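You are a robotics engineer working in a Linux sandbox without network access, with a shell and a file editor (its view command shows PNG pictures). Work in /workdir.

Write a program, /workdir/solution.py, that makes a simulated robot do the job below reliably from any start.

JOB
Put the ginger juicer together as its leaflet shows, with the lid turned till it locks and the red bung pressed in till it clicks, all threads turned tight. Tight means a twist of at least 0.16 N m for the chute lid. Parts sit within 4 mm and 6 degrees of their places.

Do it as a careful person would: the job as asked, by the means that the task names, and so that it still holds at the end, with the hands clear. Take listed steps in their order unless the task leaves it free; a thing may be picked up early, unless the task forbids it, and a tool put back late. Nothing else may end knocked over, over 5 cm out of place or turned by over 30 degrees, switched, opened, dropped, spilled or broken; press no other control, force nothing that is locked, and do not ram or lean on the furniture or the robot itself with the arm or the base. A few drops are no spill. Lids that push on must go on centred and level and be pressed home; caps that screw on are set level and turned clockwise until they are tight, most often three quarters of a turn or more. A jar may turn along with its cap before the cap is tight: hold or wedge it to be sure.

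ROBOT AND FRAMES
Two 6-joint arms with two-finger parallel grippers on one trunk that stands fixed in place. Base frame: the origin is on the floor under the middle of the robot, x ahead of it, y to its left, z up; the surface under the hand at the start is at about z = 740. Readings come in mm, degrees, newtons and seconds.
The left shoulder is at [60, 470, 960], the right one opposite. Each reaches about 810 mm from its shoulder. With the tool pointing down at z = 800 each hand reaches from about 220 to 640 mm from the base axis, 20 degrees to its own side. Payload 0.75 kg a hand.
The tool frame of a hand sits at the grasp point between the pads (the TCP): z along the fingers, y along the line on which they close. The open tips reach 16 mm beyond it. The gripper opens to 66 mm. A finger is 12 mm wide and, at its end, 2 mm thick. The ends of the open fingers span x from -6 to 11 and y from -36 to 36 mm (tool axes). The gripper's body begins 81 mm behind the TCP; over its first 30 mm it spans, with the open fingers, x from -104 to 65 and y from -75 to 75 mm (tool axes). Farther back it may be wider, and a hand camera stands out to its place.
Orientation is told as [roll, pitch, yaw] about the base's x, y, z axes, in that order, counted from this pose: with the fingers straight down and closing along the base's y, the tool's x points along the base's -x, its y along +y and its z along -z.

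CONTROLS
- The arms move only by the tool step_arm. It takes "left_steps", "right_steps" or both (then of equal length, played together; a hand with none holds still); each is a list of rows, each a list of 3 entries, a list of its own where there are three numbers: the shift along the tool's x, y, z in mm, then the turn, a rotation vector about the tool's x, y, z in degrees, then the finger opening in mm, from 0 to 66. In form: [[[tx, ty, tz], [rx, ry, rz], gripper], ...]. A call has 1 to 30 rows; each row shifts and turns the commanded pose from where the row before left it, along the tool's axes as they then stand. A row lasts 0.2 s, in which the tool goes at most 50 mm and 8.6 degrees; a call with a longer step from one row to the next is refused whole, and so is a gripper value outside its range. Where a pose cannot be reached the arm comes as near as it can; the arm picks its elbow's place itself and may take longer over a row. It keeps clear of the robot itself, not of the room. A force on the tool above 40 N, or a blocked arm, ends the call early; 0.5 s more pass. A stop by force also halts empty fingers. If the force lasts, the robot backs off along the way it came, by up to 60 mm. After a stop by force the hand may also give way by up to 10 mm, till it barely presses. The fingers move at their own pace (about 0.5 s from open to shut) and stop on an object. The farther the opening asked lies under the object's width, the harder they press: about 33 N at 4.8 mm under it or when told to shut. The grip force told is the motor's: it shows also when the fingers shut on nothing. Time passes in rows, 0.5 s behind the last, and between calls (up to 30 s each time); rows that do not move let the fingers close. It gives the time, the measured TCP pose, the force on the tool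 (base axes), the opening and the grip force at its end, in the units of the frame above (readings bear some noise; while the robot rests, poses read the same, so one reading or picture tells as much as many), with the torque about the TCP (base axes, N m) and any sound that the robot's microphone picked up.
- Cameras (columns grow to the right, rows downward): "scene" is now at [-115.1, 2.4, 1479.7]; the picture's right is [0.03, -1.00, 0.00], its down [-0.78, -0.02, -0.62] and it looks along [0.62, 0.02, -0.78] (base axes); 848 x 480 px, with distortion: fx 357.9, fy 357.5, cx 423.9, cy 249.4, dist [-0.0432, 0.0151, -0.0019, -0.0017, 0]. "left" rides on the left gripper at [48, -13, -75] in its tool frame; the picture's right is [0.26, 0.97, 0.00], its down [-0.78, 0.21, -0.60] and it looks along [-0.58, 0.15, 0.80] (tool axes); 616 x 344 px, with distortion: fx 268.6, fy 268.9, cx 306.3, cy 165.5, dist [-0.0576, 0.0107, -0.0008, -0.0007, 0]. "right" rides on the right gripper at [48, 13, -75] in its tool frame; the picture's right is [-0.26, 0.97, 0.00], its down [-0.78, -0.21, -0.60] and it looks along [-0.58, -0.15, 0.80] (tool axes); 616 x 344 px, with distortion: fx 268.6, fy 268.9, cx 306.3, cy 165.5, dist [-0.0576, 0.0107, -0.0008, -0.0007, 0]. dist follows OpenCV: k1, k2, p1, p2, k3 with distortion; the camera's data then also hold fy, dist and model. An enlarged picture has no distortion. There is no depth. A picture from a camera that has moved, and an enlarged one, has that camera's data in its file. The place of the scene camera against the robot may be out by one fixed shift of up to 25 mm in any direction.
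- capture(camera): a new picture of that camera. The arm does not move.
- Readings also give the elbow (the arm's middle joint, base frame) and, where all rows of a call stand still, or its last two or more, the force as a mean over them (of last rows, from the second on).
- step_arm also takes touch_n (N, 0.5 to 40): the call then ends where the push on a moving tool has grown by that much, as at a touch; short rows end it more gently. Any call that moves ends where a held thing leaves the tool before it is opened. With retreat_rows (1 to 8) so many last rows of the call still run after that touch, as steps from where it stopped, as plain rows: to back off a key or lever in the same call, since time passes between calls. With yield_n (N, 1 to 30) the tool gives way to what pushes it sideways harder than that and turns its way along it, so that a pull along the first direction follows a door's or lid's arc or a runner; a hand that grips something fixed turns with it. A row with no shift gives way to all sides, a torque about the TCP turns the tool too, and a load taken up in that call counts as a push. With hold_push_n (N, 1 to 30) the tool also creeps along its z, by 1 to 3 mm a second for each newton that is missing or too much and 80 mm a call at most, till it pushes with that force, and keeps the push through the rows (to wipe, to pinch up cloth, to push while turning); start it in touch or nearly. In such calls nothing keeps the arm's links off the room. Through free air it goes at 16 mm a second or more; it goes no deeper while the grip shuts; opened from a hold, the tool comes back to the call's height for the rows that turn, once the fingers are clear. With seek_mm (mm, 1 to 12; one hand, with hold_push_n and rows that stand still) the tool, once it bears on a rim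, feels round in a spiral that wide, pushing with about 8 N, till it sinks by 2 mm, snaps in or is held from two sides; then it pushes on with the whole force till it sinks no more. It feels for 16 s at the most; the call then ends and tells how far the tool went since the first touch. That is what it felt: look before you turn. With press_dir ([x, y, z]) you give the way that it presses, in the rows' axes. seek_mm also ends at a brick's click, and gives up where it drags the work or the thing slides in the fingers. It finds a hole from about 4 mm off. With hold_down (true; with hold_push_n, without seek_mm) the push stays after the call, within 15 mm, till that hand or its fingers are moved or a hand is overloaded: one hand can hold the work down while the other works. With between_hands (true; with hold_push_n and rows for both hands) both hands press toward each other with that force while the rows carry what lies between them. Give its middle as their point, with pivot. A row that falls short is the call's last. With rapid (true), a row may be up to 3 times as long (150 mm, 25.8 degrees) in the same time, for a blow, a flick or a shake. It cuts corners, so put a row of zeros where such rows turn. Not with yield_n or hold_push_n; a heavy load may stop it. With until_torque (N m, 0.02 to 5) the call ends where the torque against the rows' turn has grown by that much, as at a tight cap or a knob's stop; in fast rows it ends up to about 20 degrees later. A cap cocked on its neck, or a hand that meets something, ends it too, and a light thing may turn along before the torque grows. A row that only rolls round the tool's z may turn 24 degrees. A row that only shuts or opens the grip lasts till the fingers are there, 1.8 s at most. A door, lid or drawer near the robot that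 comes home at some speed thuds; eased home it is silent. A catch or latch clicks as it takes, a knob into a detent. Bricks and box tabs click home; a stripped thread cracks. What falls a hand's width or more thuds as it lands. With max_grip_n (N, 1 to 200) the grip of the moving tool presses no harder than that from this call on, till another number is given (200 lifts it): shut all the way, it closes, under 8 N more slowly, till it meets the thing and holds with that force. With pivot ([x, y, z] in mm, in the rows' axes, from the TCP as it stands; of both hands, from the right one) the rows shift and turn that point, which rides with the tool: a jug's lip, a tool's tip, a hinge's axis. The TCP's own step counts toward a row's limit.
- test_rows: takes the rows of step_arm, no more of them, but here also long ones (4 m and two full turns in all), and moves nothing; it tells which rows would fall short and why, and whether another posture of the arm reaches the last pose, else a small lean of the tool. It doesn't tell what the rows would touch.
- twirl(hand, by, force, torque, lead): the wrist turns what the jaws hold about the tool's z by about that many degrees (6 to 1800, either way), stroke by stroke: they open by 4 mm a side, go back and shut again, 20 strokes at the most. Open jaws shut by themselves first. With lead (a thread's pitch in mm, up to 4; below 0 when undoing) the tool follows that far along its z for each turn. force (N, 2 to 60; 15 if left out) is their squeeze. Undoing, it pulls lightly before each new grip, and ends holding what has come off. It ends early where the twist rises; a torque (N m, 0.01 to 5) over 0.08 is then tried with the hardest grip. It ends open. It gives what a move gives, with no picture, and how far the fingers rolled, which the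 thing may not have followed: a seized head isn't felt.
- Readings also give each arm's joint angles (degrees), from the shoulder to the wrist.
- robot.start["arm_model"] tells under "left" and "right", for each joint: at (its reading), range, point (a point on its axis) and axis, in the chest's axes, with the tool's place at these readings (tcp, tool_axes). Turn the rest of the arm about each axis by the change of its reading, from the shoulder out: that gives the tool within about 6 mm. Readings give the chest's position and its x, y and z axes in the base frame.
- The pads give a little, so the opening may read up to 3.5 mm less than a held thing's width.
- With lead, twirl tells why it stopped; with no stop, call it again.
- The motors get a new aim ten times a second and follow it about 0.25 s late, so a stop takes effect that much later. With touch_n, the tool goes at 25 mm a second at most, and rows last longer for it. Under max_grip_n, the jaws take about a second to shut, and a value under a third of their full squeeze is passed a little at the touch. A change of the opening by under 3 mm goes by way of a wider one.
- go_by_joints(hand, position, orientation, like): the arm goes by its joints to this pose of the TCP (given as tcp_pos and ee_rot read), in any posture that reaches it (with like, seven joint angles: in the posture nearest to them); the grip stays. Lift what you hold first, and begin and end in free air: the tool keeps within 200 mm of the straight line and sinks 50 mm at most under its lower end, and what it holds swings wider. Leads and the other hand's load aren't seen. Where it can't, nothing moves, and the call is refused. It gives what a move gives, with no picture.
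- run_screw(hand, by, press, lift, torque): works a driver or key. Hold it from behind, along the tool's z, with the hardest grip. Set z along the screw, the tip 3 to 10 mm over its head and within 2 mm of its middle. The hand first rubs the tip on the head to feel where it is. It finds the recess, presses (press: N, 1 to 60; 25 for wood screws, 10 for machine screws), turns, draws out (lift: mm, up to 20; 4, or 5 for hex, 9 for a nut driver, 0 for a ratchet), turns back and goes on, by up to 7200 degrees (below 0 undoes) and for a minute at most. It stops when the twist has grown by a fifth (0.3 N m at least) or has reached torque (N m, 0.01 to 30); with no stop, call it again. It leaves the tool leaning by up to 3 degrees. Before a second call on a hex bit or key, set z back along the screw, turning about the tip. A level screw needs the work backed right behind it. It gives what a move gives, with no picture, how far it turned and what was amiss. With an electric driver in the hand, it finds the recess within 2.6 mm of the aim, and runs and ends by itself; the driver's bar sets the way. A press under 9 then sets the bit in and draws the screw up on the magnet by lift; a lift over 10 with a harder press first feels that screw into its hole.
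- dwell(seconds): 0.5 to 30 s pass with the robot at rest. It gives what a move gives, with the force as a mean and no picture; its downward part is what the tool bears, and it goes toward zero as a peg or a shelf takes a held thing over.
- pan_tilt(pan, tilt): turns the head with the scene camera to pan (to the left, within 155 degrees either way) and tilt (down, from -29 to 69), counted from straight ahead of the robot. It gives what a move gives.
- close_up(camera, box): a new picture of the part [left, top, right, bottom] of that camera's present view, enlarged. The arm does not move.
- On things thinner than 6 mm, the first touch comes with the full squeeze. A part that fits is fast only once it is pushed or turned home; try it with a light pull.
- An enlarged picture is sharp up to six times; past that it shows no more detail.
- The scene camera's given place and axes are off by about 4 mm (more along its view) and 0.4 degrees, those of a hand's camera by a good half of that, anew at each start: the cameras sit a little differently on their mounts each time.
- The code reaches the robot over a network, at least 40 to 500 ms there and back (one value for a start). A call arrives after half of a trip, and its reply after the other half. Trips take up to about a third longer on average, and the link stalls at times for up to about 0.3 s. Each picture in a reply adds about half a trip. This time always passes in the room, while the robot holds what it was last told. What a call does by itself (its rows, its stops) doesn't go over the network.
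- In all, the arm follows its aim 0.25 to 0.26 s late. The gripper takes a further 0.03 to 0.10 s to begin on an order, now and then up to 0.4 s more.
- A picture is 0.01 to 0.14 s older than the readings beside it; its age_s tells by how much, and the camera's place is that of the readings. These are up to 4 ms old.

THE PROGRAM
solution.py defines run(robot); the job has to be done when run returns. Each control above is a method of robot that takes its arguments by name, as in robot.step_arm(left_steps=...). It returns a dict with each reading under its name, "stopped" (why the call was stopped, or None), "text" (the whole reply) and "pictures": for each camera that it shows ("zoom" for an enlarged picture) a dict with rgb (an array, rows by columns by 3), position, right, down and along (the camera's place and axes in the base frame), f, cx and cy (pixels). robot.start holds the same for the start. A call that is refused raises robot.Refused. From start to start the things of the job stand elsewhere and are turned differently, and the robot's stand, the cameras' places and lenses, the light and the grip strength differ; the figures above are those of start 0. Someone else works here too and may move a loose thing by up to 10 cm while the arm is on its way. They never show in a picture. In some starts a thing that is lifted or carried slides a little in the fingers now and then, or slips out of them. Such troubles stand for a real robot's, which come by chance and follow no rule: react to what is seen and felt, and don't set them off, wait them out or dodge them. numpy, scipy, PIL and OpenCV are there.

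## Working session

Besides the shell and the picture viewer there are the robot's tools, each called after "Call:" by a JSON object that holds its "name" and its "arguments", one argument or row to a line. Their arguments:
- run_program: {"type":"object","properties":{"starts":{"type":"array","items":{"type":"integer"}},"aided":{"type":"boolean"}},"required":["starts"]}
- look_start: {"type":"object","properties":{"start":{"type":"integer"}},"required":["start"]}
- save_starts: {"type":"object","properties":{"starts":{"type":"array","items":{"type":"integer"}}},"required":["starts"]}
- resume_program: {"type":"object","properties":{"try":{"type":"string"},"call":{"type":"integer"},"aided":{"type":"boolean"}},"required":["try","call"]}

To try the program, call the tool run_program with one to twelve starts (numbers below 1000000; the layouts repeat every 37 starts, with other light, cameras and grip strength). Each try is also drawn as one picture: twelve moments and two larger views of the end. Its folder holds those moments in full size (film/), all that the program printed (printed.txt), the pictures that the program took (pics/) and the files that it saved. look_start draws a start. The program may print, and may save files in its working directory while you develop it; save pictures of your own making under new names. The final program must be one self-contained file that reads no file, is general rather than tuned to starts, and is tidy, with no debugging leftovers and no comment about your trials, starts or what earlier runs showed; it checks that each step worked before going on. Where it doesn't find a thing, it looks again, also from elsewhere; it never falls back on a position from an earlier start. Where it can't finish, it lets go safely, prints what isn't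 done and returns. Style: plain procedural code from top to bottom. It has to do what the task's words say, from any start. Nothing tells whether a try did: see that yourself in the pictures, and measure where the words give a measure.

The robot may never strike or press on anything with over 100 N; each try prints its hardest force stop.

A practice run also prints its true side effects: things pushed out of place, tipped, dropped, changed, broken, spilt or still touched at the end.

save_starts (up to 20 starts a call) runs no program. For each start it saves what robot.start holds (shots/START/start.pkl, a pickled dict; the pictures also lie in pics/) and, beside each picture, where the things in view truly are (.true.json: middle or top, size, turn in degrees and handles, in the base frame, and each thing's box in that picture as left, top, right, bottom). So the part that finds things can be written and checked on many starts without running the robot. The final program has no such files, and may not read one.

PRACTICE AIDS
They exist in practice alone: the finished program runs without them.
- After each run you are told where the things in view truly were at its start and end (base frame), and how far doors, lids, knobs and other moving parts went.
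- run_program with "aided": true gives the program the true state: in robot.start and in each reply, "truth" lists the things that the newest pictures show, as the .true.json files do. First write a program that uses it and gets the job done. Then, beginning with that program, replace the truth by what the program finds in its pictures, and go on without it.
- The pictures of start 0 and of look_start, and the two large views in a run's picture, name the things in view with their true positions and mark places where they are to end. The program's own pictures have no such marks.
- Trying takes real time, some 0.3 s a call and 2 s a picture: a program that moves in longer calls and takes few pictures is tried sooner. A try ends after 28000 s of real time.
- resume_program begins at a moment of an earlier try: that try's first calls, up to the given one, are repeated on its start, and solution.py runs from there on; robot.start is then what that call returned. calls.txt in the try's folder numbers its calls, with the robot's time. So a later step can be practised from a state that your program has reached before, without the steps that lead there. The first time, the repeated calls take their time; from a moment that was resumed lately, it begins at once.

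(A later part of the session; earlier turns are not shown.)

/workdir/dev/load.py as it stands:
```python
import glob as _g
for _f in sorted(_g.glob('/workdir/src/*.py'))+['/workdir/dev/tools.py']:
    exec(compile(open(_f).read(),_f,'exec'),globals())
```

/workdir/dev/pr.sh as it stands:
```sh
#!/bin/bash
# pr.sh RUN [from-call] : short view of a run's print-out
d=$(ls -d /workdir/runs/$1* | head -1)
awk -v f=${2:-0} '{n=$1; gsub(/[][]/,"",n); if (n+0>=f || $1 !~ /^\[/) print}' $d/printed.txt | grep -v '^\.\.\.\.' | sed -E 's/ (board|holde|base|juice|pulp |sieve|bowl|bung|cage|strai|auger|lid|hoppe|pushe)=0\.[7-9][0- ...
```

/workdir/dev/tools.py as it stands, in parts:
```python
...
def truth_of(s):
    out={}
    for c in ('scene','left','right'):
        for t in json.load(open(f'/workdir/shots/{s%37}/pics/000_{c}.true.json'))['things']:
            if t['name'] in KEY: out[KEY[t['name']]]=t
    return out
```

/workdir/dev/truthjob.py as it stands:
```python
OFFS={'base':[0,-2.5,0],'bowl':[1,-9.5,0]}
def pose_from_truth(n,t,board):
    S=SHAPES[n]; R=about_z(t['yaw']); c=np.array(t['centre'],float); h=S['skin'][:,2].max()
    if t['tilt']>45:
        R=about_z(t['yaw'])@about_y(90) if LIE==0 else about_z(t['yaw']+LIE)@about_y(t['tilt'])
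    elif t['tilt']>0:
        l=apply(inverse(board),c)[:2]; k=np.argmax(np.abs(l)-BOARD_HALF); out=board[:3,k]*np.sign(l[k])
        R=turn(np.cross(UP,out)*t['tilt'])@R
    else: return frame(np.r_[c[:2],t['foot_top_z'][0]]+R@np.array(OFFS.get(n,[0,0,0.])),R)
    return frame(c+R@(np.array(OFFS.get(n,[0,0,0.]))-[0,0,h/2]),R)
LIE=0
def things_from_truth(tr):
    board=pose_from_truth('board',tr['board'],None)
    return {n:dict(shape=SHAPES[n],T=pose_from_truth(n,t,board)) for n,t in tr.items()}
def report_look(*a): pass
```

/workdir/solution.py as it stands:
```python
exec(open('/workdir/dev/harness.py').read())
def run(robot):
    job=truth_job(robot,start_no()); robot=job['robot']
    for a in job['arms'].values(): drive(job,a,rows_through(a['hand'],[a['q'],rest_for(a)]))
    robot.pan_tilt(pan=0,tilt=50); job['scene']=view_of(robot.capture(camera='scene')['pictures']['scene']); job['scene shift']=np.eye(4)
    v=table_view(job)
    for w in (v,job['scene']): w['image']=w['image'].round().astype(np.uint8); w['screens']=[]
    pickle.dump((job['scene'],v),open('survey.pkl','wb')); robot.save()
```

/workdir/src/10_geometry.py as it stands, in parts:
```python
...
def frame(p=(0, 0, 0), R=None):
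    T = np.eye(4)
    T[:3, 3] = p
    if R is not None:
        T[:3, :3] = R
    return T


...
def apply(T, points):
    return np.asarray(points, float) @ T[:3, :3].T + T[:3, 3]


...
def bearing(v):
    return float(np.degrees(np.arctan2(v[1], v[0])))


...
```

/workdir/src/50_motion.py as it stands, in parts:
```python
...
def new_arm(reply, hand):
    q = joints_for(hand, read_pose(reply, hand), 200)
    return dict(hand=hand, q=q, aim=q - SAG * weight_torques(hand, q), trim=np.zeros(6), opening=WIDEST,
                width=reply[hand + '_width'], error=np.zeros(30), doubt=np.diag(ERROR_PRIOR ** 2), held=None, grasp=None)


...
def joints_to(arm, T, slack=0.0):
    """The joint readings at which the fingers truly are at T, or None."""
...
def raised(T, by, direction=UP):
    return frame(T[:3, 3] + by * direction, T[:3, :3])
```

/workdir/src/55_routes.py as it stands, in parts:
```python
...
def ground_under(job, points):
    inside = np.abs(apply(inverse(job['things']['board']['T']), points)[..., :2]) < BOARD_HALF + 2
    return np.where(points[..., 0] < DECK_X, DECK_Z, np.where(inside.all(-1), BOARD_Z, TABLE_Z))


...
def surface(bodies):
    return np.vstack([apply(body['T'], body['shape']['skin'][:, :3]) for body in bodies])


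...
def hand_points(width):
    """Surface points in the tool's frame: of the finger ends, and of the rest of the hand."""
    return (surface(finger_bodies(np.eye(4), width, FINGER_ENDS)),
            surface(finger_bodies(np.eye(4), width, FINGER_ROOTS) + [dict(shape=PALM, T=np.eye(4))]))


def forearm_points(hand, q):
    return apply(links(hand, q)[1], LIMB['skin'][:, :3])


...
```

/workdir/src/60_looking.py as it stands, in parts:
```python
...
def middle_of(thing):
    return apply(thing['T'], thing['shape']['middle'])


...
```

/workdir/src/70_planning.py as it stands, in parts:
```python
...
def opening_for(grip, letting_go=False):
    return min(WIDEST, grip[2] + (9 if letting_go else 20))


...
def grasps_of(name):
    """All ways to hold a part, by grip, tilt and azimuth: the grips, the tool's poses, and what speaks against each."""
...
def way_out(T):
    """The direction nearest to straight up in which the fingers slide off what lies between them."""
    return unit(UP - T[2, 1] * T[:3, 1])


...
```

```bash
cd /workdir && python3 dev/test_survey.py 13 >/dev/null; cat > dev/margins.py <<'E'
exec(open('/workdir/dev/load.py').read()); exec(open('/workdir/dev/truthjob.py').read())
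import sys
def mk(s):
    st=pickle.load(open(f'/workdir/shots/{s}/start.pkl','rb'))
    job=dict(mounted=[],arms={h:new_arm(st,h) for h in HANDS},things=things_from_truth(truth_of(s)))
    if os.path.exists(f'/tmp/things{s}.pkl'): job['things']={n:dict(shape=SHAPES[n],T=T) for n,T in pickle.load(open(f'/tmp/things{s}.pkl','rb')).items()}
    job['things'].setdefault('leaflet',dict(shape=SHAPES['leaflet'],T=frame([max(job['things']['board']['T'][0,3]+240,680),job['things']['board']['T'][1,3]+30,740])))
    return job
for s in map(int,sys.argv[2:]):
  job=mk(s); th=job['things']; n=sys.argv[1]; P=th[n]['T']; print(s,P[:3,3],P[:3,2],th['base']['T'][:2,3],th['leaflet']['T'][:2,3])
  grips,poses,own=grasps_of(n); trees={k:cKDTree(surface([x])) for k,x in th.items() if k not in(n,'board') and np.linalg.norm(middle_of(x)-P[:3,3])<300}
  for h,arm in job['arms'].items():
    out=[]
    for g,t,a in np.argwhere(own<np.inf):
        T=P@poses[g,t,a]; q=joints_to(arm,T)
        if q is None or T[2,2]>-0.1: continue
        hi=joints_to(arm,raised(T,45,way_out(T))) is not None
        e,b=hand_points(opening_for(grips[g])); B=np.vstack([apply(T,b),forearm_points(h,q)]); d={k:(x.query(apply(T,e))[0].min(),x.query(B)[0].min()) for k,x in trees.items()}; d['ground']=(20,(B[:,2]-ground_under(job,B)).min())
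        out.append((round(float(min(min(v[0]-2.5,v[1]-7) for v in d.values())),1),grips[g][:2],TILTS[t],round(bearing(T[:3,2])),round(float(T[2,1]),2),hi,q.round().tolist(),{k[:4]:np.round(v).tolist() for k,v in d.items() if v[0]<8 or v[1]<15}))
    for o in sorted(out,key=lambda o:-o[0])[:6]: print(h,*o)
E
python3 dev/margins.py 'juice cup' 13 9 28; python3 dev/plan_all.py 13
```

```text
13 [657.08  93.49 750.17] [ 0.37 -0.03  0.93] [543.73 140.01] [760.84 191.79]
left -6.0 (0, 58) -64 -19 -0.07 True [-34.0, 65.0, 40.0, 18.0, 35.0, -33.0] {'base': [45.0, 1.0]}
left -6.2 (0, 58) -78 -51 -0.24 True [-25.0, 61.0, 58.0, -88.0, 23.0, 84.0] {'base': [34.0, 1.0]}
left -6.2 (0, 58) -78 -17 -0.07 True [-36.0, 60.0, 57.0, 65.0, 17.0, -79.0] {'base': [42.0, 1.0]}
left -6.4 (0, 58) -64 -56 -0.24 True [-25.0, 65.0, 41.0, -41.0, 36.0, 37.0] {'base': [37.0, 1.0]}
left -6.4 (0, 58) 68 -54 0.24 True [-25.0, 62.0, 50.0, -53.0, 29.0, -130.0] {'base': [33.0, 1.0]}
left -6.4 (0, 58) 68 -18 0.07 True [-35.0, 61.0, 49.0, 28.0, 27.0, 137.0] {'base': [40.0, 1.0]}
9 [ 716.68 -130.    747.23] [0.26 0.   0.97] [589.5  80. ] [770. 110.]
right 17.5 (0, 58) -78 12 0.05 True [32.0, 67.0, 47.0, -77.0, 18.0, 88.0] {}
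right -14.6 (0, 58) 80 12 -0.05 True [32.0, 67.0, 50.0, -92.0, 18.0, -77.0] {'grou': [20.0, -8.0]}
28 [ 704.28 -148.8   748.96] [ 0.33 -0.01  0.95] [590.5   32.04] [770.  62.]
right 17.5 (0, 58) -78 39 0.19 True [21.0, 62.0, 56.0, 91.0, 16.0, -87.0] {}
right 17.5 (0, 58) -64 25 0.12 True [26.0, 65.0, 41.0, -1.0, 28.0, 10.0] {}
right 17.5 (0, 58) -64 43 0.19 True [21.0, 66.0, 39.0, 33.0, 31.0, -29.0] {}
right 13.5 (0, 58) -78 6 0.03 True [32.0, 64.0, 49.0, -67.0, 24.0, 81.0] {}
right 7.9 (0, 58) 68 42 -0.19 True [21.0, 63.0, 49.0, 46.0, 23.0, 137.0] {'push': [104.0, 15.0]}
right -5.3 (0, 58) 68 6 -0.03 True [31.0, 66.0, 41.0, -37.0, 32.0, -129.0] {'push': [113.0, 2.0]}
13 [544. 140.] -91 juic:FAIL 35
```

```bash
cd /workdir && cat runs/024_start2/solution.py; dev/pr.sh 024 | tail -45 | cut -c1-170; cat runs/025_start2/solution.py | head -30;  dev/pr.sh 025 | tail -22 | cut -c1-170; python3 -c "
import pickle; st=pickle.load(open('/workdir/shots/2/start.pkl','rb')); m=st['arm_model']['left']; print([j['range'] for j in m['joints']] if 'joints' in m else m)"
```

```text
exec(open('/workdir/dev/harness.py').read())
def run(robot):
    job=restore(robot,'/workdir/runs/021_start2/state266.pkl'); job['stop']=None; things=job['things']
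    try:
        mount_all(job,['lid']); say(tr_line('bowl','lid'))
        arm,tilt,a0,a1=plan_strokes(job); say(arm['hand'],tilt,a0,a1); park(job,other_arm(job,arm))
        grip=grips_of('lid')[0]
        def at(a,h=0): return frame(things['lid']['T'][:3,3]+h*UP)@grasp_on(grip,a,tilt)
        arm['opening']=WIDEST
        travel(job,arm,joints_to(arm,at(a0,35),4)); look(job,arm,base=0.3,lid=0.7)
        settle(job,arm,at(a0,22),within=2); glide(job,arm,at(a0)); checkpoint(job)
        for k in range(3):
            look(job,arm,base=0.3,lid=0.7); settle(job,arm,at(a0),within=1.2)
            set_fingers(job,arm,0,max_grip_n=12); say('grip',arm['width'],last_text())
            for b0,b1 in ((a0,(a0+a1)/2),((a0+a1)/2,a1)):
                circle(job,arm,lambda a:at(a,-1.5),b0,b1); say(last_force(arm['hand']),last_text(),miss(arm,at(b1),PAD))
                look(job,arm); say(tr_line('base','bowl','lid'))
            set_fingers(job,arm,WIDEST); circle(job,arm,at,a1,a0,7); checkpoint(job)
    finally:
        job['robot'].save(); print(job['sounds']); print('.'*1500)
[288] nudge [-0.47 0.76 -1.17] [0. -0.25 0.21 -0.12 -0.08 0.11]
[288] hover miss [-0.47 0.76 -1.17]
[290] look r strai=0.57/47 all=0.81/460 shift [0.2 0.1 0.4 0. 0. -0.] lid: est-true [-0.4 0. 0.4] tilt 0.2/0 foot 912.0
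[290] seat miss [-0.6 -1.01 3.79]
[294] look r juice=0.65/34 cage=0.28/130 strai=0.44/32 auger=0.68/198 all=0.80/2071 shift [-0.3 0.4 -0.6 -0. -0.1 0.1] lid: est-true [-0.5 0.1 0.2] tilt 0.3/0 foot 908.0
[294] checkpoint
[294] bowl:[556.0, -17.0, 883.0] y-55 t0 [852.0, 914.0] lid:[549.0, -24.0, 934.0] y-175 t0 [908.0, 960.0]
[294] right -44 82.38947633789272 -2.6105236621072834
[297] look r all=0.95/227 shift [-1.5 0.6 -0.4 -0.2 0.2 0.2] lid: est-true [-0.3 -0.5 0.1] tilt 0.1/0 foot 908.0
[299] nudge [0.32 -0.21 0.78] [0.01 -0.04 0.12 0.03 -0.07 -0.12]
[300] checkpoint
[301] look r all=0.89/273 shift [0.1 0.5 0.7 0.1 0. -0.] lid: est-true [-0.4 -0.7 -0.] tilt 0.2/0 foot 908.0
[302] nudge [0.12 0.12 1.31] [0. 0.02 0.07 0.01 -0.03 0.01]
[303] grip 47.4 []
[304] ([15.3, 12.8, -0.4], [-0.05, 0.18, 0.01]) [] [0.93 -0.39 -0.05]
[305] look r all=0.86/250 shift [-0.9 -0.1 0.5 0.2 -0.1 0.1] lid: est-true [-1.4 -1.7 -0.] tilt 0.2/0 foot 907.0
[305] base:[552.0, -24.0, 816.0] y-54 t0 [752.0, 880.0] bowl:[557.0, -17.0, 883.0] y-56 t0 [852.0, 914.0] lid:[550.0, -23.0, 934.0] y143 t0 [907.0, 960.0]
[306] ([-15.8, -19.5, -0.9], [0.16, -0.05, 0.18]) [] [0.39 0.3 -0.43]
[307] look r all=0.92/230 shift [-0.9 -0.7 1.3 0.4 -0.6 -0.4] lid: est-true [-2.4 -1.7 1.] tilt 0.2/1 foot 907.0
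[307] base:[552.0, -24.0, 816.0] y-54 t0 [752.0, 880.0] bowl:[558.0, -17.0, 883.0] y-56 t1 [852.0, 915.0] lid:[551.0, -23.0, 933.0] y101 t1 [907.0, 960.0]
[309] checkpoint
[310] look r all=0.91/285 shift [-2. -0.7 0.1 -0.2 -0.1 0.1] lid: est-true [-1.4 -1. 0.2] tilt 0.4/0 foot 907.0
[311] nudge [1.76 1.93 2.22] [-0.03 -0.03 0.12 -0.02 0.18 0.07]
[312] nudge [-1.14 -0.1 -2.44] [-0.04 0. -0.07 -0.06 0.22 0.03]
[313] nudge [-0.72 -1.28 -3.21] [-0.05 0.02 -0.23 0.06 0.21 0.01]
[314] nudge [-0.08 0.28 0.13] [-0.05 -0.02 -0.13 0.07 0.14 -0.05]
[315] grip 47.7 []
[316] ([11.5, 9.8, 0.0], [0.01, 0.12, 0.0]) [] [1.73 0.24 -0.31]
[317] look r all=0.86/244 shift [-1.1 0.1 1.1 0.1 -0.2 0.1] lid: est-true [-2.4 -1. 1.2] tilt 0.4/0 foot 906.0
[317] base:[552.0, -24.0, 816.0] y-54 t0 [752.0, 880.0] bowl:[558.0, -17.0, 883.0] y-56 t0 [852.0, 914.0] lid:[551.0, -24.0, 932.0] y58 t0 [906.0, 958.0]
[318] ([-15.8, -18.5, 1.0], [0.31, -0.01, 0.35]) [] [0.69 1.15 -0.21]
[319] look r all=0.92/224 shift [-0.4 -1.1 1.4 0.7 -0.4 -0.3] lid: est-true [-2.4 -2. 1.2] tilt 0.4/1 foot 905.0
[319] base:[552.0, -24.0, 816.0] y-54 t0 [752.0, 880.0] bowl:[558.0, -17.0, 883.0] y-56 t1 [851.0, 915.0] lid:[551.0, -23.0, 932.0] y16 t1 [905.0, 959.0]
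[321] checkpoint
[322] look r all=0.91/286 shift [-1.1 -0.9 0.6 -0.1 -0.2 0.] lid: est-true [-1.2 -1.4 1.1] tilt 0.5/0 foot 905.0
[323] nudge [0.54 0.6 -0.16] [-0. -0.13 0.25 0.03 -0.11 -0.03]
[324] grip 48.3 []
[325] ([17.9, 14.2, 0.3], [-0.02, 0.3, 0.39]) [] [0.51 0.84 -4.06]
[326] look r bowl=0.29/17 all=0.82/272 shift [0.8 -0.6 1. 0.1 0.1 0.2] lid: est-true [-0.2 -2.4 1.1] tilt 0.5/0 foot 905.0
[326] base:[552.0, -24.0, 816.0] y-54 t0 [752.0, 880.0] bowl:[557.0, -17.0, 883.0] y-57 t0 [852.0, 914.0] lid:[549.0, -23.0, 931.0] y4 t0 [905.0, 957.0]
[327] ([-14.6, -20.8, -4.6], [0.13, -0.22, 0.38]) [] [-0.32 0.29 -2.38]
[328] look r all=0.93/232 shift [1.6 -0.7 0.7 0.4 -0.1 -0.4] lid: est-true [-0.2 -2.4 1.1] tilt 0.5/0 foot 905.0
[328] base:[552.0, -24.0, 816.0] y-54 t0 [752.0, 880.0] bowl:[557.0, -17.0, 883.0] y-57 t0 [852.0, 914.0] lid:[549.0, -23.0, 931.0] y4 t0 [905.0, 958.0]
[330] checkpoint
[]
exec(open('/workdir/dev/harness.py').read())
def run(robot):
    job=restore(robot,'/workdir/runs/024_start2/state330.pkl'); job['stop']=None; things=job['things']
    try:
        arm,tilt,a0,a1=plan_strokes(job); grip=grips_of('lid')[0]; a1=a0-45
        def at(a,h=0): return frame(things['lid']['T'][:3,3]+h*UP)@grasp_on(grip,a,tilt)
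        for g in (4,8,12,16,22,200):
            look(job,arm,base=0.3,lid=0.7); settle(job,arm,at(a0),within=1.2)
            r=set_fingers(job,arm,0,max_grip_n=g); say('grip',g,arm['width'],r['right_finger_force'],last_text())
            for b0,b1 in ((a0,a0-15),(a0-15,a0-30),(a0-30,a1)):
                circle(job,arm,lambda a:at(a,-1.5),b0,b1); say(last_force(arm['hand']),last_text(),miss(arm,at(b1),PAD))
            look(job,arm); say(tr_line('base','bowl','lid'))
            set_fingers(job,arm,WIDEST); circle(job,arm,at,a1,a0,7)
    finally:
        job['robot'].save(); print(job['sounds']); print('.'*1500)
[361] ([20.5, 12.0, -1.4], [-0.05, 0.29, 0.67]) [] [-0.93 1.52 0.45]
[362] ([17.6, 12.4, -0.9], [-0.07, 0.26, 0.28]) [] [0.21 0.55 0.25]
[363] ([1.2, -0.6, -7.5], [0.29, -0.14, 0.46]) [] [-0.98 1.22 0.87]
[364] look r bowl=0.41/17 board=0.61/18 all=0.82/257 shift [2. -0.7 -1.1 0.4 0.7 0.1] lid: est-true [0.4 -2.3 -0.7] tilt 0.4/1 foot 905.0
[364] base:[552.0, -24.0, 816.0] y-54 t0 [752.0, 880.0] bowl:[556.0, -17.0, 884.0] y-57 t1 [851.0, 917.0] lid:[548.0, -23.0, 932.0] y4 t1 [905.0, 959.0]
[367] look r all=0.91/287 shift [-0.4 -0. -0.3 -0.1 -0.1 -0.] lid: est-true [-0.5 -1.4 0.2] tilt 0.3/0 foot 905.0
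[368] nudge [-0.04 0.5 0.59] [-0.03 -0.01 0.07 0.06 -0.02 -0.07]
[369] grip 22 47.2 21.3 []
[370] ([20.3, 13.0, 1.0], [-0.01, 0.19, 0.67]) [] [-1.01 1.35 0.68]
[371] ([13.5, 9.3, -1.9], [0.05, 0.1, 0.2]) [] [-0.5 0.34 0.19]
[372] ([4.7, 2.2, -5.1], [-0.07, 0.25, 0.46]) [] [-0.98 0.81 0.03]
[373] look r bowl=0.39/18 board=0.67/18 all=0.80/259 shift [1.2 -0.9 -0.7 0.4 0.5 0.2] lid: est-true [0.5 -2.4 -0.8] tilt 0.3/1 foot 905.0
[373] base:[552.0, -24.0, 816.0] y-54 t0 [752.0, 880.0] bowl:[556.0, -17.0, 884.0] y-57 t1 [851.0, 916.0] lid:[548.0, -23.0, 932.0] y4 t1 [905.0, 959.0]
[376] look r all=0.91/283 shift [-0.3 -0.3 -0.1 -0.1 -0.1 -0.1] lid: est-true [-0.5 -1.2 0.2] tilt 0.3/0 foot 905.0
[377] nudge [-0.93 0.13 -0.01] [-0.01 0.09 -0.18 -0.05 0.08 0.15]
[378] grip 200 47.2 27.3 []
[379] ([19.9, 11.9, -0.4], [-0.01, 0.2, 0.76]) [] [-0.67 1.78 0.06]
[380] ([18.6, 13.6, -0.2], [-0.05, 0.29, 0.26]) [] [0.24 0.48 -0.44]
[381] ([-6.6, -7.0, -8.7], [0.19, -0.14, 0.61]) [] [-1.87 1.03 0.59]
[382] look r bowl=0.42/19 all=0.82/266 shift [2.3 -1.1 -1.1 0.5 1. -0.1] lid: est-true [1.5 -2.2 -0.8] tilt 0.3/1 foot 905.0
[382] base:[552.0, -24.0, 816.0] y-54 t0 [752.0, 880.0] bowl:[556.0, -17.0, 884.0] y-57 t1 [851.0, 918.0] lid:[547.0, -23.0, 932.0] y4 t1 [905.0, 960.0]
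[]
{'at': [53.72, 24.72, 0.0, 66.48, 0.06, 89.84, 53.36], 'range': [[-175.0, 175.0], [-104.0, 70.0], [0.0, 0.0], [2.0, 178.0], [-175.0, 175.0], [-105.0, 126.0], [-175.0, 175.0]], 'point': [[60.0, 470.0, -48.0], [60.0, 470.0, 0.0], [60.0, 470.0, 0.0], [166.2, 325.3, 247.6], [284.6, 164.1, 243.4], [343.7, 83.5, 241.3], [342.5, 84.9, 136.6]], 'axis': [[0.0, 0.0, -1.0], [0.8062, 0.5917, 0.0], [0.0, 0.0, 0.0], [0.8062, 0.5917, 0.0], [-0.5916, 0.806, 0.0209], [0.8061, 0.5917, -0.001], [0.0116, -0.0141, 0.9998]], 'slides': [False, False, False, False, False, False, False], 'tcp': [341.5, 86.3, 41.6], 'tool_axes': [[-0.9999, 0.0055, 0.0109], [0.0057, 0.9999, 0.014], [-0.0108, 0.0141, -0.9998]]}
```

```bash
cd /workdir; ls src dev; wc -l src/*.py; cat src/10_geometry.py src/20_shapes.py
```

```text
dev:
__pycache__
calib1.pkl
calib1.py
calib2.py
calib3.py
colour_stats.py
devlib.py
err_model.py
finger_fit.py
hand_data.py
hand_fit.pkl
hand_fit.py
harness.py
load.py
looks.py
margins.py
par.json
plan_all.py
plan_lid.py
plan_pinch.py
pr.sh
pshapes.py
servo1.py
servo2.py
servo3.py
shape_fit.py
show_raw.py
show_vs.py
showlog.py
test_survey.py
tools.py
truthjob.py

src:
10_geometry.py
20_shapes.py
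30_fitting.py
40_arm.py
50_motion.py
55_routes.py
60_looking.py
65_survey.py
70_planning.py
80_handling.py
85_fastening.py
  232 src/10_geometry.py
  122 src/20_shapes.py
  184 src/30_fitting.py
   60 src/40_arm.py
  184 src/50_motion.py
  134 src/55_routes.py
  102 src/60_looking.py
  267 src/65_survey.py
  159 src/70_planning.py
   81 src/80_handling.py
   93 src/85_fastening.py
 1618 total
import functools

import cv2
import numpy as np
from scipy.ndimage import maximum_filter
from scipy.spatial import ConvexHull, cKDTree
from scipy.spatial.transform import Rotation

UP = np.array([0.0, 0.0, 1.0])


# ---------------------------------------------------------------- poses

def unit(v):
    v = np.asarray(v, float)
    return v / np.maximum(np.linalg.norm(v, axis=-1, keepdims=True), 1e-12)


def turn(vector_deg):
    return cv2.Rodrigues(np.radians(np.asarray(vector_deg, float)))[0]


def turn_of(R):
    return Rotation.from_matrix(R).as_rotvec(degrees=True)


def frame(p=(0, 0, 0), R=None):
    T = np.eye(4)
    T[:3, 3] = p
    if R is not None:
        T[:3, :3] = R
    return T


def inverse(T):
    return frame(-T[:3, :3].T @ T[:3, 3], T[:3, :3].T)


def apply(T, points):
    return np.asarray(points, float) @ T[:3, :3].T + T[:3, 3]


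def twist(six, pivot):
    """The motion that shifts by six[:3] (mm) and turns by six[3:] (degrees) about the pivot."""
    R = turn(six[3:])
    return frame(pivot + six[:3] - R @ pivot, R)


def between(A, B, share):
    return frame(A[:3, 3] + share * (B[:3, 3] - A[:3, 3]), turn(share * turn_of(B[:3, :3] @ A[:3, :3].T)) @ A[:3, :3])


def angle_between(a, b):
    return float(np.degrees(np.arccos(np.clip(unit(a) @ unit(b), -1, 1))))


def swing(a, b):
    """The shortest rotation that takes direction a to direction b."""
    axis = np.cross(a, b)
    if np.linalg.norm(axis) < 1e-9:
        axis = np.cross(a, [0.8, 0.6, 0.0])
    return turn(unit(axis) * angle_between(a, b))


def heading(degrees):
    return np.array([np.cos(np.radians(degrees)), np.sin(np.radians(degrees)), 0.0])


def bearing(v):
    return float(np.degrees(np.arctan2(v[1], v[0])))


def wrap(degrees):
    return (degrees + 180.0) % 360.0 - 180.0


# ---------------------------------------------------------------- solids

def lathe(profile, colour, at=(0, 0), drawn=True):
    """A solid of revolution. The profile (radius, height) runs up the outside and down the inside."""
    a = np.array(profile, float)
    b = np.roll(a, -1, axis=0)
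    normal = unit(np.c_[b[:, 1] - a[:, 1], a[:, 0] - b[:, 0]])
    before = np.roll(normal, 1, axis=0)
    centre = np.array([at[0], at[1], 0.0])
    edges = [np.zeros((0, 10))]
    for (r, z), n0, n1 in zip(a, before, normal):
        if drawn and r > 0 and n0 @ n1 < 0.9:
            phi = np.linspace(0, 2 * np.pi, int(24 + 1.2 * r), endpoint=False)
            out = np.c_[np.cos(phi), np.sin(phi), 0 * phi]
            n = unit(n0 + n1)
            edges.append(np.c_[centre + r * out + z * UP, np.cross(UP, out), n[0] * out + n[1] * UP, np.ones_like(phi)])
    used = a[:, 0] + b[:, 0] > 0
    return dict(a=a[used], b=b[used], normal=normal[used], centre=centre, colour=colour, drawn=drawn,
                edges=np.vstack(edges), profile=a)


def block(corners, colour, drawn=True, pitch=4.0):
    """The convex solid around some points."""
    corners = np.array(corners, float)
    hull = ConvexHull(corners)
    edges = [np.zeros((0, 10))]
    for i, (face, others) in enumerate(zip(hull.simplices, hull.neighbors)):
        for k, j in enumerate(others):
            n0, n1 = hull.equations[i, :3], hull.equations[j, :3]
            if drawn and j > i and n0 @ n1 < 0.85:
                p, q = corners[np.delete(face, k)]
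                count = int(np.clip(np.linalg.norm(q - p) / pitch, 1, 40))
                s = (np.arange(count)[:, None] + 0.5) / count
                edges.append(np.c_[p + s * (q - p), np.tile(np.r_[unit(q - p), unit(n0 + n1), 1.0], (count, 1))])
    planes = np.unique(hull.equations.round(6), axis=0)
    return dict(planes=planes, corners=corners[hull.vertices], colour=colour, drawn=drawn, edges=np.vstack(edges))


def box(x, y, z, colour, **options):
    return block([(a, b, c) for a in x for b in y for c in z], colour, **options)


def slab(half_x, half_y, radius, z, colour, **options):
    """A plate with rounded corners."""
    outline = [(sx * (half_x - radius + radius * np.cos(a)), sy * (half_y - radius + radius * np.sin(a)))
               for sx in (-1, 1) for sy in (-1, 1) for a in np.radians(np.arange(0, 91, 22.5))]
    return block([(x, y, h) for x, y in outline for h in z], colour, **options)


def skin_of(solid, pitch=5.0):
    """Points all over a solid's surface, with their normals."""
    out = []
    if 'planes' in solid:
        hull = ConvexHull(solid['corners'])
        for face, plane in zip(hull.simplices, hull.equations):
            p, q, r = solid['corners'][face]
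            n = int(np.clip(max(np.linalg.norm(q - p), np.linalg.norm(r - p), np.linalg.norm(r - q)) / pitch, 1, 30))
            out += [np.r_[p + (q - p) * i / n + (r - p) * j / n, plane[:3]] for i in range(n + 1) for j in range(n + 1 - i)]
        out = np.array(out)
        return out[np.unique(np.round(out[:, :3] / (0.7 * pitch)), axis=0, return_index=True)[1]]
    for a, b, n in zip(solid['a'], solid['b'], solid['normal']):
        count = int(np.ceil(np.linalg.norm(b - a) / pitch))
        for r, z in a + (b - a) * (np.arange(count)[:, None] + 0.5) / count:
            phi = np.linspace(0, 2 * np.pi, int(4 + 2 * np.pi * r / pitch), endpoint=False)
            radial = np.c_[np.cos(phi), np.sin(phi), 0 * phi]
            out.append(np.c_[solid['centre'] + r * radial + z * UP, n[0] * radial + n[1] * UP])
    return np.vstack(out)


def shape(*solids, pitch=5.0, cord=None):
    """A rigid thing made of solids and perhaps a round cord (path, radius), with creases, surface points and bounding ball."""
    solids = [dict(s, skin=skin_of(s, pitch)) for s in solids]
    skin = np.vstack([s['skin'] for s in solids])
    middle = (skin[:, :3].min(0) + skin[:, :3].max(0)) / 2
    return dict(solids=solids, edges=np.vstack([s['edges'] for s in solids]), skin=skin, middle=middle, cord=cord,
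                colours=np.concatenate([[s['colour']] * len(s['skin']) for s in solids]),
                reach=np.linalg.norm(skin[:, :3] - middle, axis=1).max() + 3)


def hides(form, points, eye):
    """Which points (in the shape's frame) the shape hides from the eye."""
    hidden = np.zeros(len(points), bool)
    ray = eye - points
    s = np.clip(((form['middle'] - points) * ray).sum(1) / (ray * ray).sum(1), 0, 1)
    near = np.flatnonzero(np.linalg.norm(points + s[:, None] * ray - form['middle'], axis=1) < form['reach'])
    for solid in form['solids']:
        if solid['colour'] == 'clear' or not len(near):
            continue
        o, d = points[near], ray[near]
        if 'planes' in solid:
            height = o @ solid['planes'][:, :3].T + solid['planes'][:, 3]
            rate = d @ solid['planes'][:, :3].T + 1e-9
            t = -height / rate
            hit = np.maximum(np.where(rate < 0, t, 0).max(1), 0) < np.minimum(np.where(rate > 0, t, 1).min(1), 1)
        else:
            o = o - solid['centre']
            z0 = solid['a'][:, 1]
            rise = solid['b'][:, 1] - z0
            rise = np.where(np.abs(rise) < 0.01, 0.01, rise)
            slope = (solid['b'][:, 0] - solid['a'][:, 0]) / rise
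            r, dr = solid['a'][:, 0] + slope * (o[:, 2:] - z0), slope * d[:, 2:]
            A = (d[:, :2] ** 2).sum(1)[:, None] - dr * dr + 1e-9
            B = (o[:, :2] * d[:, :2]).sum(1)[:, None] - r * dr
            disc = B * B - A * ((o[:, :2] ** 2).sum(1)[:, None] - r * r)
            root = np.sqrt(np.maximum(disc, 0))
            hit = np.zeros(len(near), bool)
            for t in ((-B - root) / A, (-B + root) / A):
                along = (o[:, 2:] + t * d[:, 2:] - z0) / rise
                hit |= ((disc > 0) & (t > 0) & (t < 1) & (along >= 0) & (along <= 1)).any(1)
        hidden[near[hit]] = True
        near = near[~hit]
    return hidden


def outline_of(form, eye):
    """Creases and contour lines seen from the eye: rows of point, tangent, outward normal, weight."""
    rows = [form['edges']]
    if form['cord']:
        path, radius = form['cord']
        along = unit(np.gradient(path, axis=0))
        out = unit(np.cross(along, path - eye))
        rows += [np.c_[path + s * radius * out, along, s * out, np.ones(len(path))] for s in (-1, 1)]
    for solid in form['solids']:
        if 'planes' in solid or not solid['drawn']:
            continue
        e = eye - solid['centre']
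        away, towards = max(np.hypot(e[0], e[1]), 1e-6), np.arctan2(e[1], e[0])
        for a, b, n in zip(solid['a'], solid['b'], solid['normal']):
            count = int(np.linalg.norm(b - a) / 3.0)
            c = (a[0] - n[1] / n[0] * (e[2] - a[1])) / away if n[0] > 0.1 else 9
            if count and abs(c) < 0.98:
                rz = a + (b - a) * (np.arange(count)[:, None] + 0.5) / count
                for phi in (towards + np.arccos(c), towards - np.arccos(c)):
                    out = np.array([np.cos(phi), np.sin(phi), 0.0])
                    same = np.r_[n[0] * UP - n[1] * out, n[0] * out + n[1] * UP, 1.0]
                    rows.append(np.c_[solid['centre'] + rz[:, :1] * out + rz[:, 1:] * UP, np.tile(same, (count, 1))])
    return np.vstack(rows)


def gap_to(form, points):
    """Distance of points (in the shape's frame) from the shape; negative inside."""
    gap = np.full(len(points), 1e3)
    for solid in form['solids']:
        if 'planes' in solid:
            own = (points @ solid['planes'][:, :3].T + solid['planes'][:, 3]).max(1)
        else:
            q = points - solid['centre']
            r, z = np.hypot(q[:, 0], q[:, 1])[:, None], q[:, 2:]
            (r0, z0), (dr, dz) = solid['a'].T, (solid['b'] - solid['a']).T
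            s = np.clip(((r - r0) * dr + (z - z0) * dz) / (dr * dr + dz * dz), 0, 1)
            own = np.hypot(r - r0 - s * dr, z - z0 - s * dz).min(1)
            crossed = ((z0 > z) != (z0 + dz > z)) & (r < r0 + dr * (z - z0) / np.where(dz == 0, 1, dz))
            own = np.where(crossed.sum(1) % 2, -own, own)
        gap = np.minimum(gap, own)
    return gap



# ---------------------------------------------------------------- the juicer, the board and the hands (mm)

TABLE_Z, BOARD_Z = 740.0, 752.0
DECK_X, DECK_Z = 192.0, 843.0
BOARD_HALF = np.array([379.7, 167.3])
RING_X = 99.1
HOLDER_DEPTH = 6.0


def cup_shape(colour):
    return shape(lathe([(0, 0), (27.1, 0), (28.4, 1.3), (28.4, 72), (25.4, 72), (25.4, 3), (0, 3)], colour))


def base_shape():
    solids = [slab(135.8, 59.8, 33.2, (0, 9.4), 'dark'),
              lathe([(0, 9.4), (58.2, 9.4), (58.2, 81.9), (51.9, 99.5), (0, 99.5)], 'white'),
              lathe([(45.6, 99.8), (51.2, 99.8), (51.2, 109), (47.6, 109), (45.6, 106)], 'steel'),
              lathe([(0, 100), (5.4, 100), (5.4, 121), (2.7, 125), (0, 125)], 'steel'),
              box((-13.2, 13.2), (53.3, 64.9), (60, 94.3), 'fork')]
    for s in (-1, 1):
        solids.append(lathe([(29.6, 9.4), (34.1, 9.4), (34.1, 17), (30.9, 17), (29.6, 14.7)], 'dark', at=(s * RING_X, 0)))
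        solids.append(block([(s * x, y, z) for y in (53.3, 64.9)
                             for x, z in ((6, 94.3), (13.9, 94.3), (13.9, 127.8), (9.7, 127.8), (6, 121))], 'fork'))
    return shape(*solids)


def auger_shape():
    s = np.linspace(0, 1, 80)
    radius = 22.2 - 4.0 * s
    thread = np.c_[radius * np.cos(4 * np.pi * s), radius * np.sin(4 * np.pi * s), 7.0 + 29.4 * s]
    return shape(lathe([(0, 0), (22.3, 0), (16, 40), (0, 40)], 'brown'),
                 lathe([(0, 40), (8, 40), (8, 53.9), (6.7, 55.2), (0, 55.2)], 'steel'), cord=(thread, 3.9))


def leaflet_shape():
    def leaning(solid, middle, colour, **options):
        return block((solid['corners'][:, ::-1] + middle) @ turn([0, -30, 0]), colour, **options)
    return shape(leaning(box((-149, 149), (-209, 209), (0, 2), 'white'), (0, 0, 149), 'white'),
                 leaning(slab(32.5, 73.3, 18, (-1, 0), 'dark'), (0, -120, 44), 'dark'),
                 leaning(slab(12, 32, 8, (-1, 0), 'dark'), (0, 40, 32), 'dark', drawn=False), pitch=14)


SHAPES = {
    'board': shape(slab(*BOARD_HALF, 8.4, (0, 12), 'wood'), pitch=40),
    'leaflet': leaflet_shape(),
    'base': base_shape(),
    'holder': shape(lathe([(7, 0), (15.9, 0), (15.9, 13.9), (7, 13.9)], 'wood'), pitch=3.5),
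    'juice cup': cup_shape('green'),
    'pulp cup': cup_shape('dark'),
    'sieve': shape(lathe([(0, 0), (21.5, 0), (23.5, 2), (23.5, 14), (29.1, 14), (29.1, 24.1), (24.9, 24.1), (20.8, 14.2),
                          (18.9, 4.1), (0, 4.1)], 'grey'), pitch=4),
    'bowl': shape(lathe([(8.8, 0), (42.7, 0), (44.6, 1.9), (44.6, 61.4), (40.9, 61.4), (40.9, 5.2), (8.8, 5.2)], 'clear'),
                  box((-91.3, -43), (-11.7, 11.7), (13, 25.3), 'green'),
                  lathe([(6.1, 25.3), (10.4, 25.3), (10.4, 33.8), (6.1, 33.8)], 'green', at=(-77.3, 0)),
                  box((43, 89.2), (-14.6, 14.6), (14, 31.8), 'dark'),
                  box((-4.6, 4.6), (43, 63.6), (12.6, 35.8), 'dark')),
    'bung': shape(lathe([(0, 0), (4, 0), (5.5, 1.5), (5.5, 8), (10.4, 8), (10.4, 20.3), (9.2, 22.2), (0, 22.2)], 'red'), pitch=3),
    'cage': shape(lathe([(35, 40), (39.7, 40), (39.7, 49.9), (36.1, 49.9), (35, 48.3)], 'orange'),
                  lathe([(35, 0), (37, 0), (39.7, 2.8), (39.7, 6.8), (35, 6.8)], 'orange'), pitch=4),
    'strainer': shape(lathe([(30.4, 44.7), (33.7, 44.7), (33.7, 55.6), (31.3, 55.6), (30.4, 54)], 'dark'),
                      lathe([(30.4, 8.6), (33.7, 8.6), (33.7, 44.7), (30.4, 44.7)], 'mesh', drawn=False),
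                      lathe([(29, 0), (31.3, 0), (32.2, 3), (32.2, 8.6), (27, 8.6)], 'dark')),
    'auger': auger_shape(),
    'lid': shape(lathe([(45.5, 0), (49.1, 0), (49.1, 12.7), (48, 14.6), (24.3, 14.6), (24.3, 53.3), (21, 53.3), (19.8, 51.7),
                        (19.8, 10.6), (45.5, 10.6)], 'dark')),
    'hopper': shape(lathe([(15.7, 0), (17.4, 0), (18.8, 1.4), (18.8, 14), (23, 14), (29.5, 19.9), (29.5, 32), (25.85, 32),
                           (25.85, 20.2), (15.7, 18.4)], 'white'), pitch=4),
    'pusher': shape(lathe([(0, 0), (12.5, 0), (14.2, 1.7), (14.2, 43.9), (20.9, 43.9), (20.9, 48.9), (11, 48.9), (12.5, 73),
                           (11.7, 76), (10.1, 78), (0, 78)], 'green'), pitch=4),
}


def part(seat, entry, into, grips, fall=0.0, sinks=0.0):
    """Where a part is set on the base, how far above that it starts to engage, what takes it, how it can be held
    (radius and height of the pads' middle, thickness there, and 1 from the top or -1 from the bottom),
    how far it may slide home by itself, and how much lower it ends when it is fastened."""
    return dict(seat=np.array(seat, float), entry=entry, into=into, grips=grips, fall=fall, sinks=sinks)


CUP_GRIPS = [(0, 58, 56.8, 1), (26.9, 67, 3.0, 1), (0, 24, 56.8, -1)]
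PARTS = {
    'juice cup': part((-RING_X, 0, 9.4), 8, 'base', CUP_GRIPS),
    'pulp cup': part((RING_X, 0, 9.4), 8, 'base', CUP_GRIPS),
    'sieve': part((-RING_X, 0, 67.4), 14, 'juice cup', [(0, 20.5, 58.2, 1), (27, 20.5, 4.2, 1), (0, 6, 47.0, -1)], fall=2),
    'bowl': part((0, 0, 100), 25, 'base', [(42.7, 54.5, 3.7, 1)]),
    'bung': part((-77.3, 0, 132.1), 2, 'bowl', [(0, 17, 20.8, 1), (0, 13, 20.8, -1)], sinks=6.3),
    'cage': part((0, 0, 105.2), 56, 'bowl', [(37.4, 45, 4.7, 1), (37.4, 4, 4.7, -1)], fall=19),
    'strainer': part((0, 0, 105.2), 56, 'cage', [(32, 50.5, 3.3, 1), (30, 4.5, 4.5, -1)], fall=12),
    'auger': part((0, 0, 105.2), 56, 'strainer', [(0, 49, 16.0, 1), (0, 12, 46.0, -1)], fall=4),
    'lid': part((0, 0, 156), 6, 'bowl', [(0, 40, 48.6, 1), (47.3, 5, 3.6, -1)], sinks=3.0),
    'hopper': part((0, 0, 189), 17, 'lid', [(0, 27, 59.0, 1), (27.7, 27.5, 3.7, 1), (0, 7, 37.6, -1)]),
    'pusher': part((0, 0, 165), 56, 'hopper', [(0, 65, 24.0, 1), (0, 24, 28.4, -1)], fall=2),
}

WIDEST = 66.0
PAD = np.array([3.9, 0.0, 12.0])


def finger_solids(side, spare):
    """The end and the root of a finger whose tip touches y = 0, thickened by some spare."""
    def level(z, x0, x1, y0, y1):
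        return [(x, side * y, z) for x in (x0 - spare, x1 + spare) for y in (y0 - spare, y1 + spare)]
    waist = level(-25, -15.2, 17.2, 3.7, 19.1)
    end = block(level(16 + spare, -1, 8.8, -0.1, 1.8) + waist, 'dark', drawn=not spare, pitch=1.5)
    edges = end['edges']
    end['edges'] = edges[(edges[:, 2] > -24) & ((edges[:, 6] < 0.3) | (side * edges[:, 7] > -0.3))]
    root = block(waist + level(-46, -26, 27, 5.6, 26.5) + level(-54, -27, 28.5, 6.5, 27) + level(-72, -19, 19, 7, 27),
                 'dark', drawn=False)
    return end, root


FINGER_ENDS = {side: shape(finger_solids(side, 0)[0], pitch=4.5) for side in (-1, 1)}
FINGER_ROOTS = {side: shape(finger_solids(side, 0)[1], pitch=14) for side in (-1, 1)}
FINGER_SCREENS = {side: shape(*finger_solids(side, 1.2), pitch=14) for side in (-1, 1)}
PALM = shape(box((-20, 20), (-76, 76), (-100, -69), 'dark', drawn=False),
             box((19, 65), (-24, 24), (-111, -65), 'dark', drawn=False),
             block([(x, y, z) for y in (-25, 25) for x, z in ((-19, -81), (-104, -88), (-112, -100), (-100, -145), (-19, -135))],
                   'dark', drawn=False),
             box((-40, 30), (-32, 32), (-215, -100), 'dark', drawn=False), pitch=16)
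LIMB = shape(lathe([(0, -20), (36, -20), (36, 320), (0, 320)], 'dark', drawn=False), pitch=25)
```

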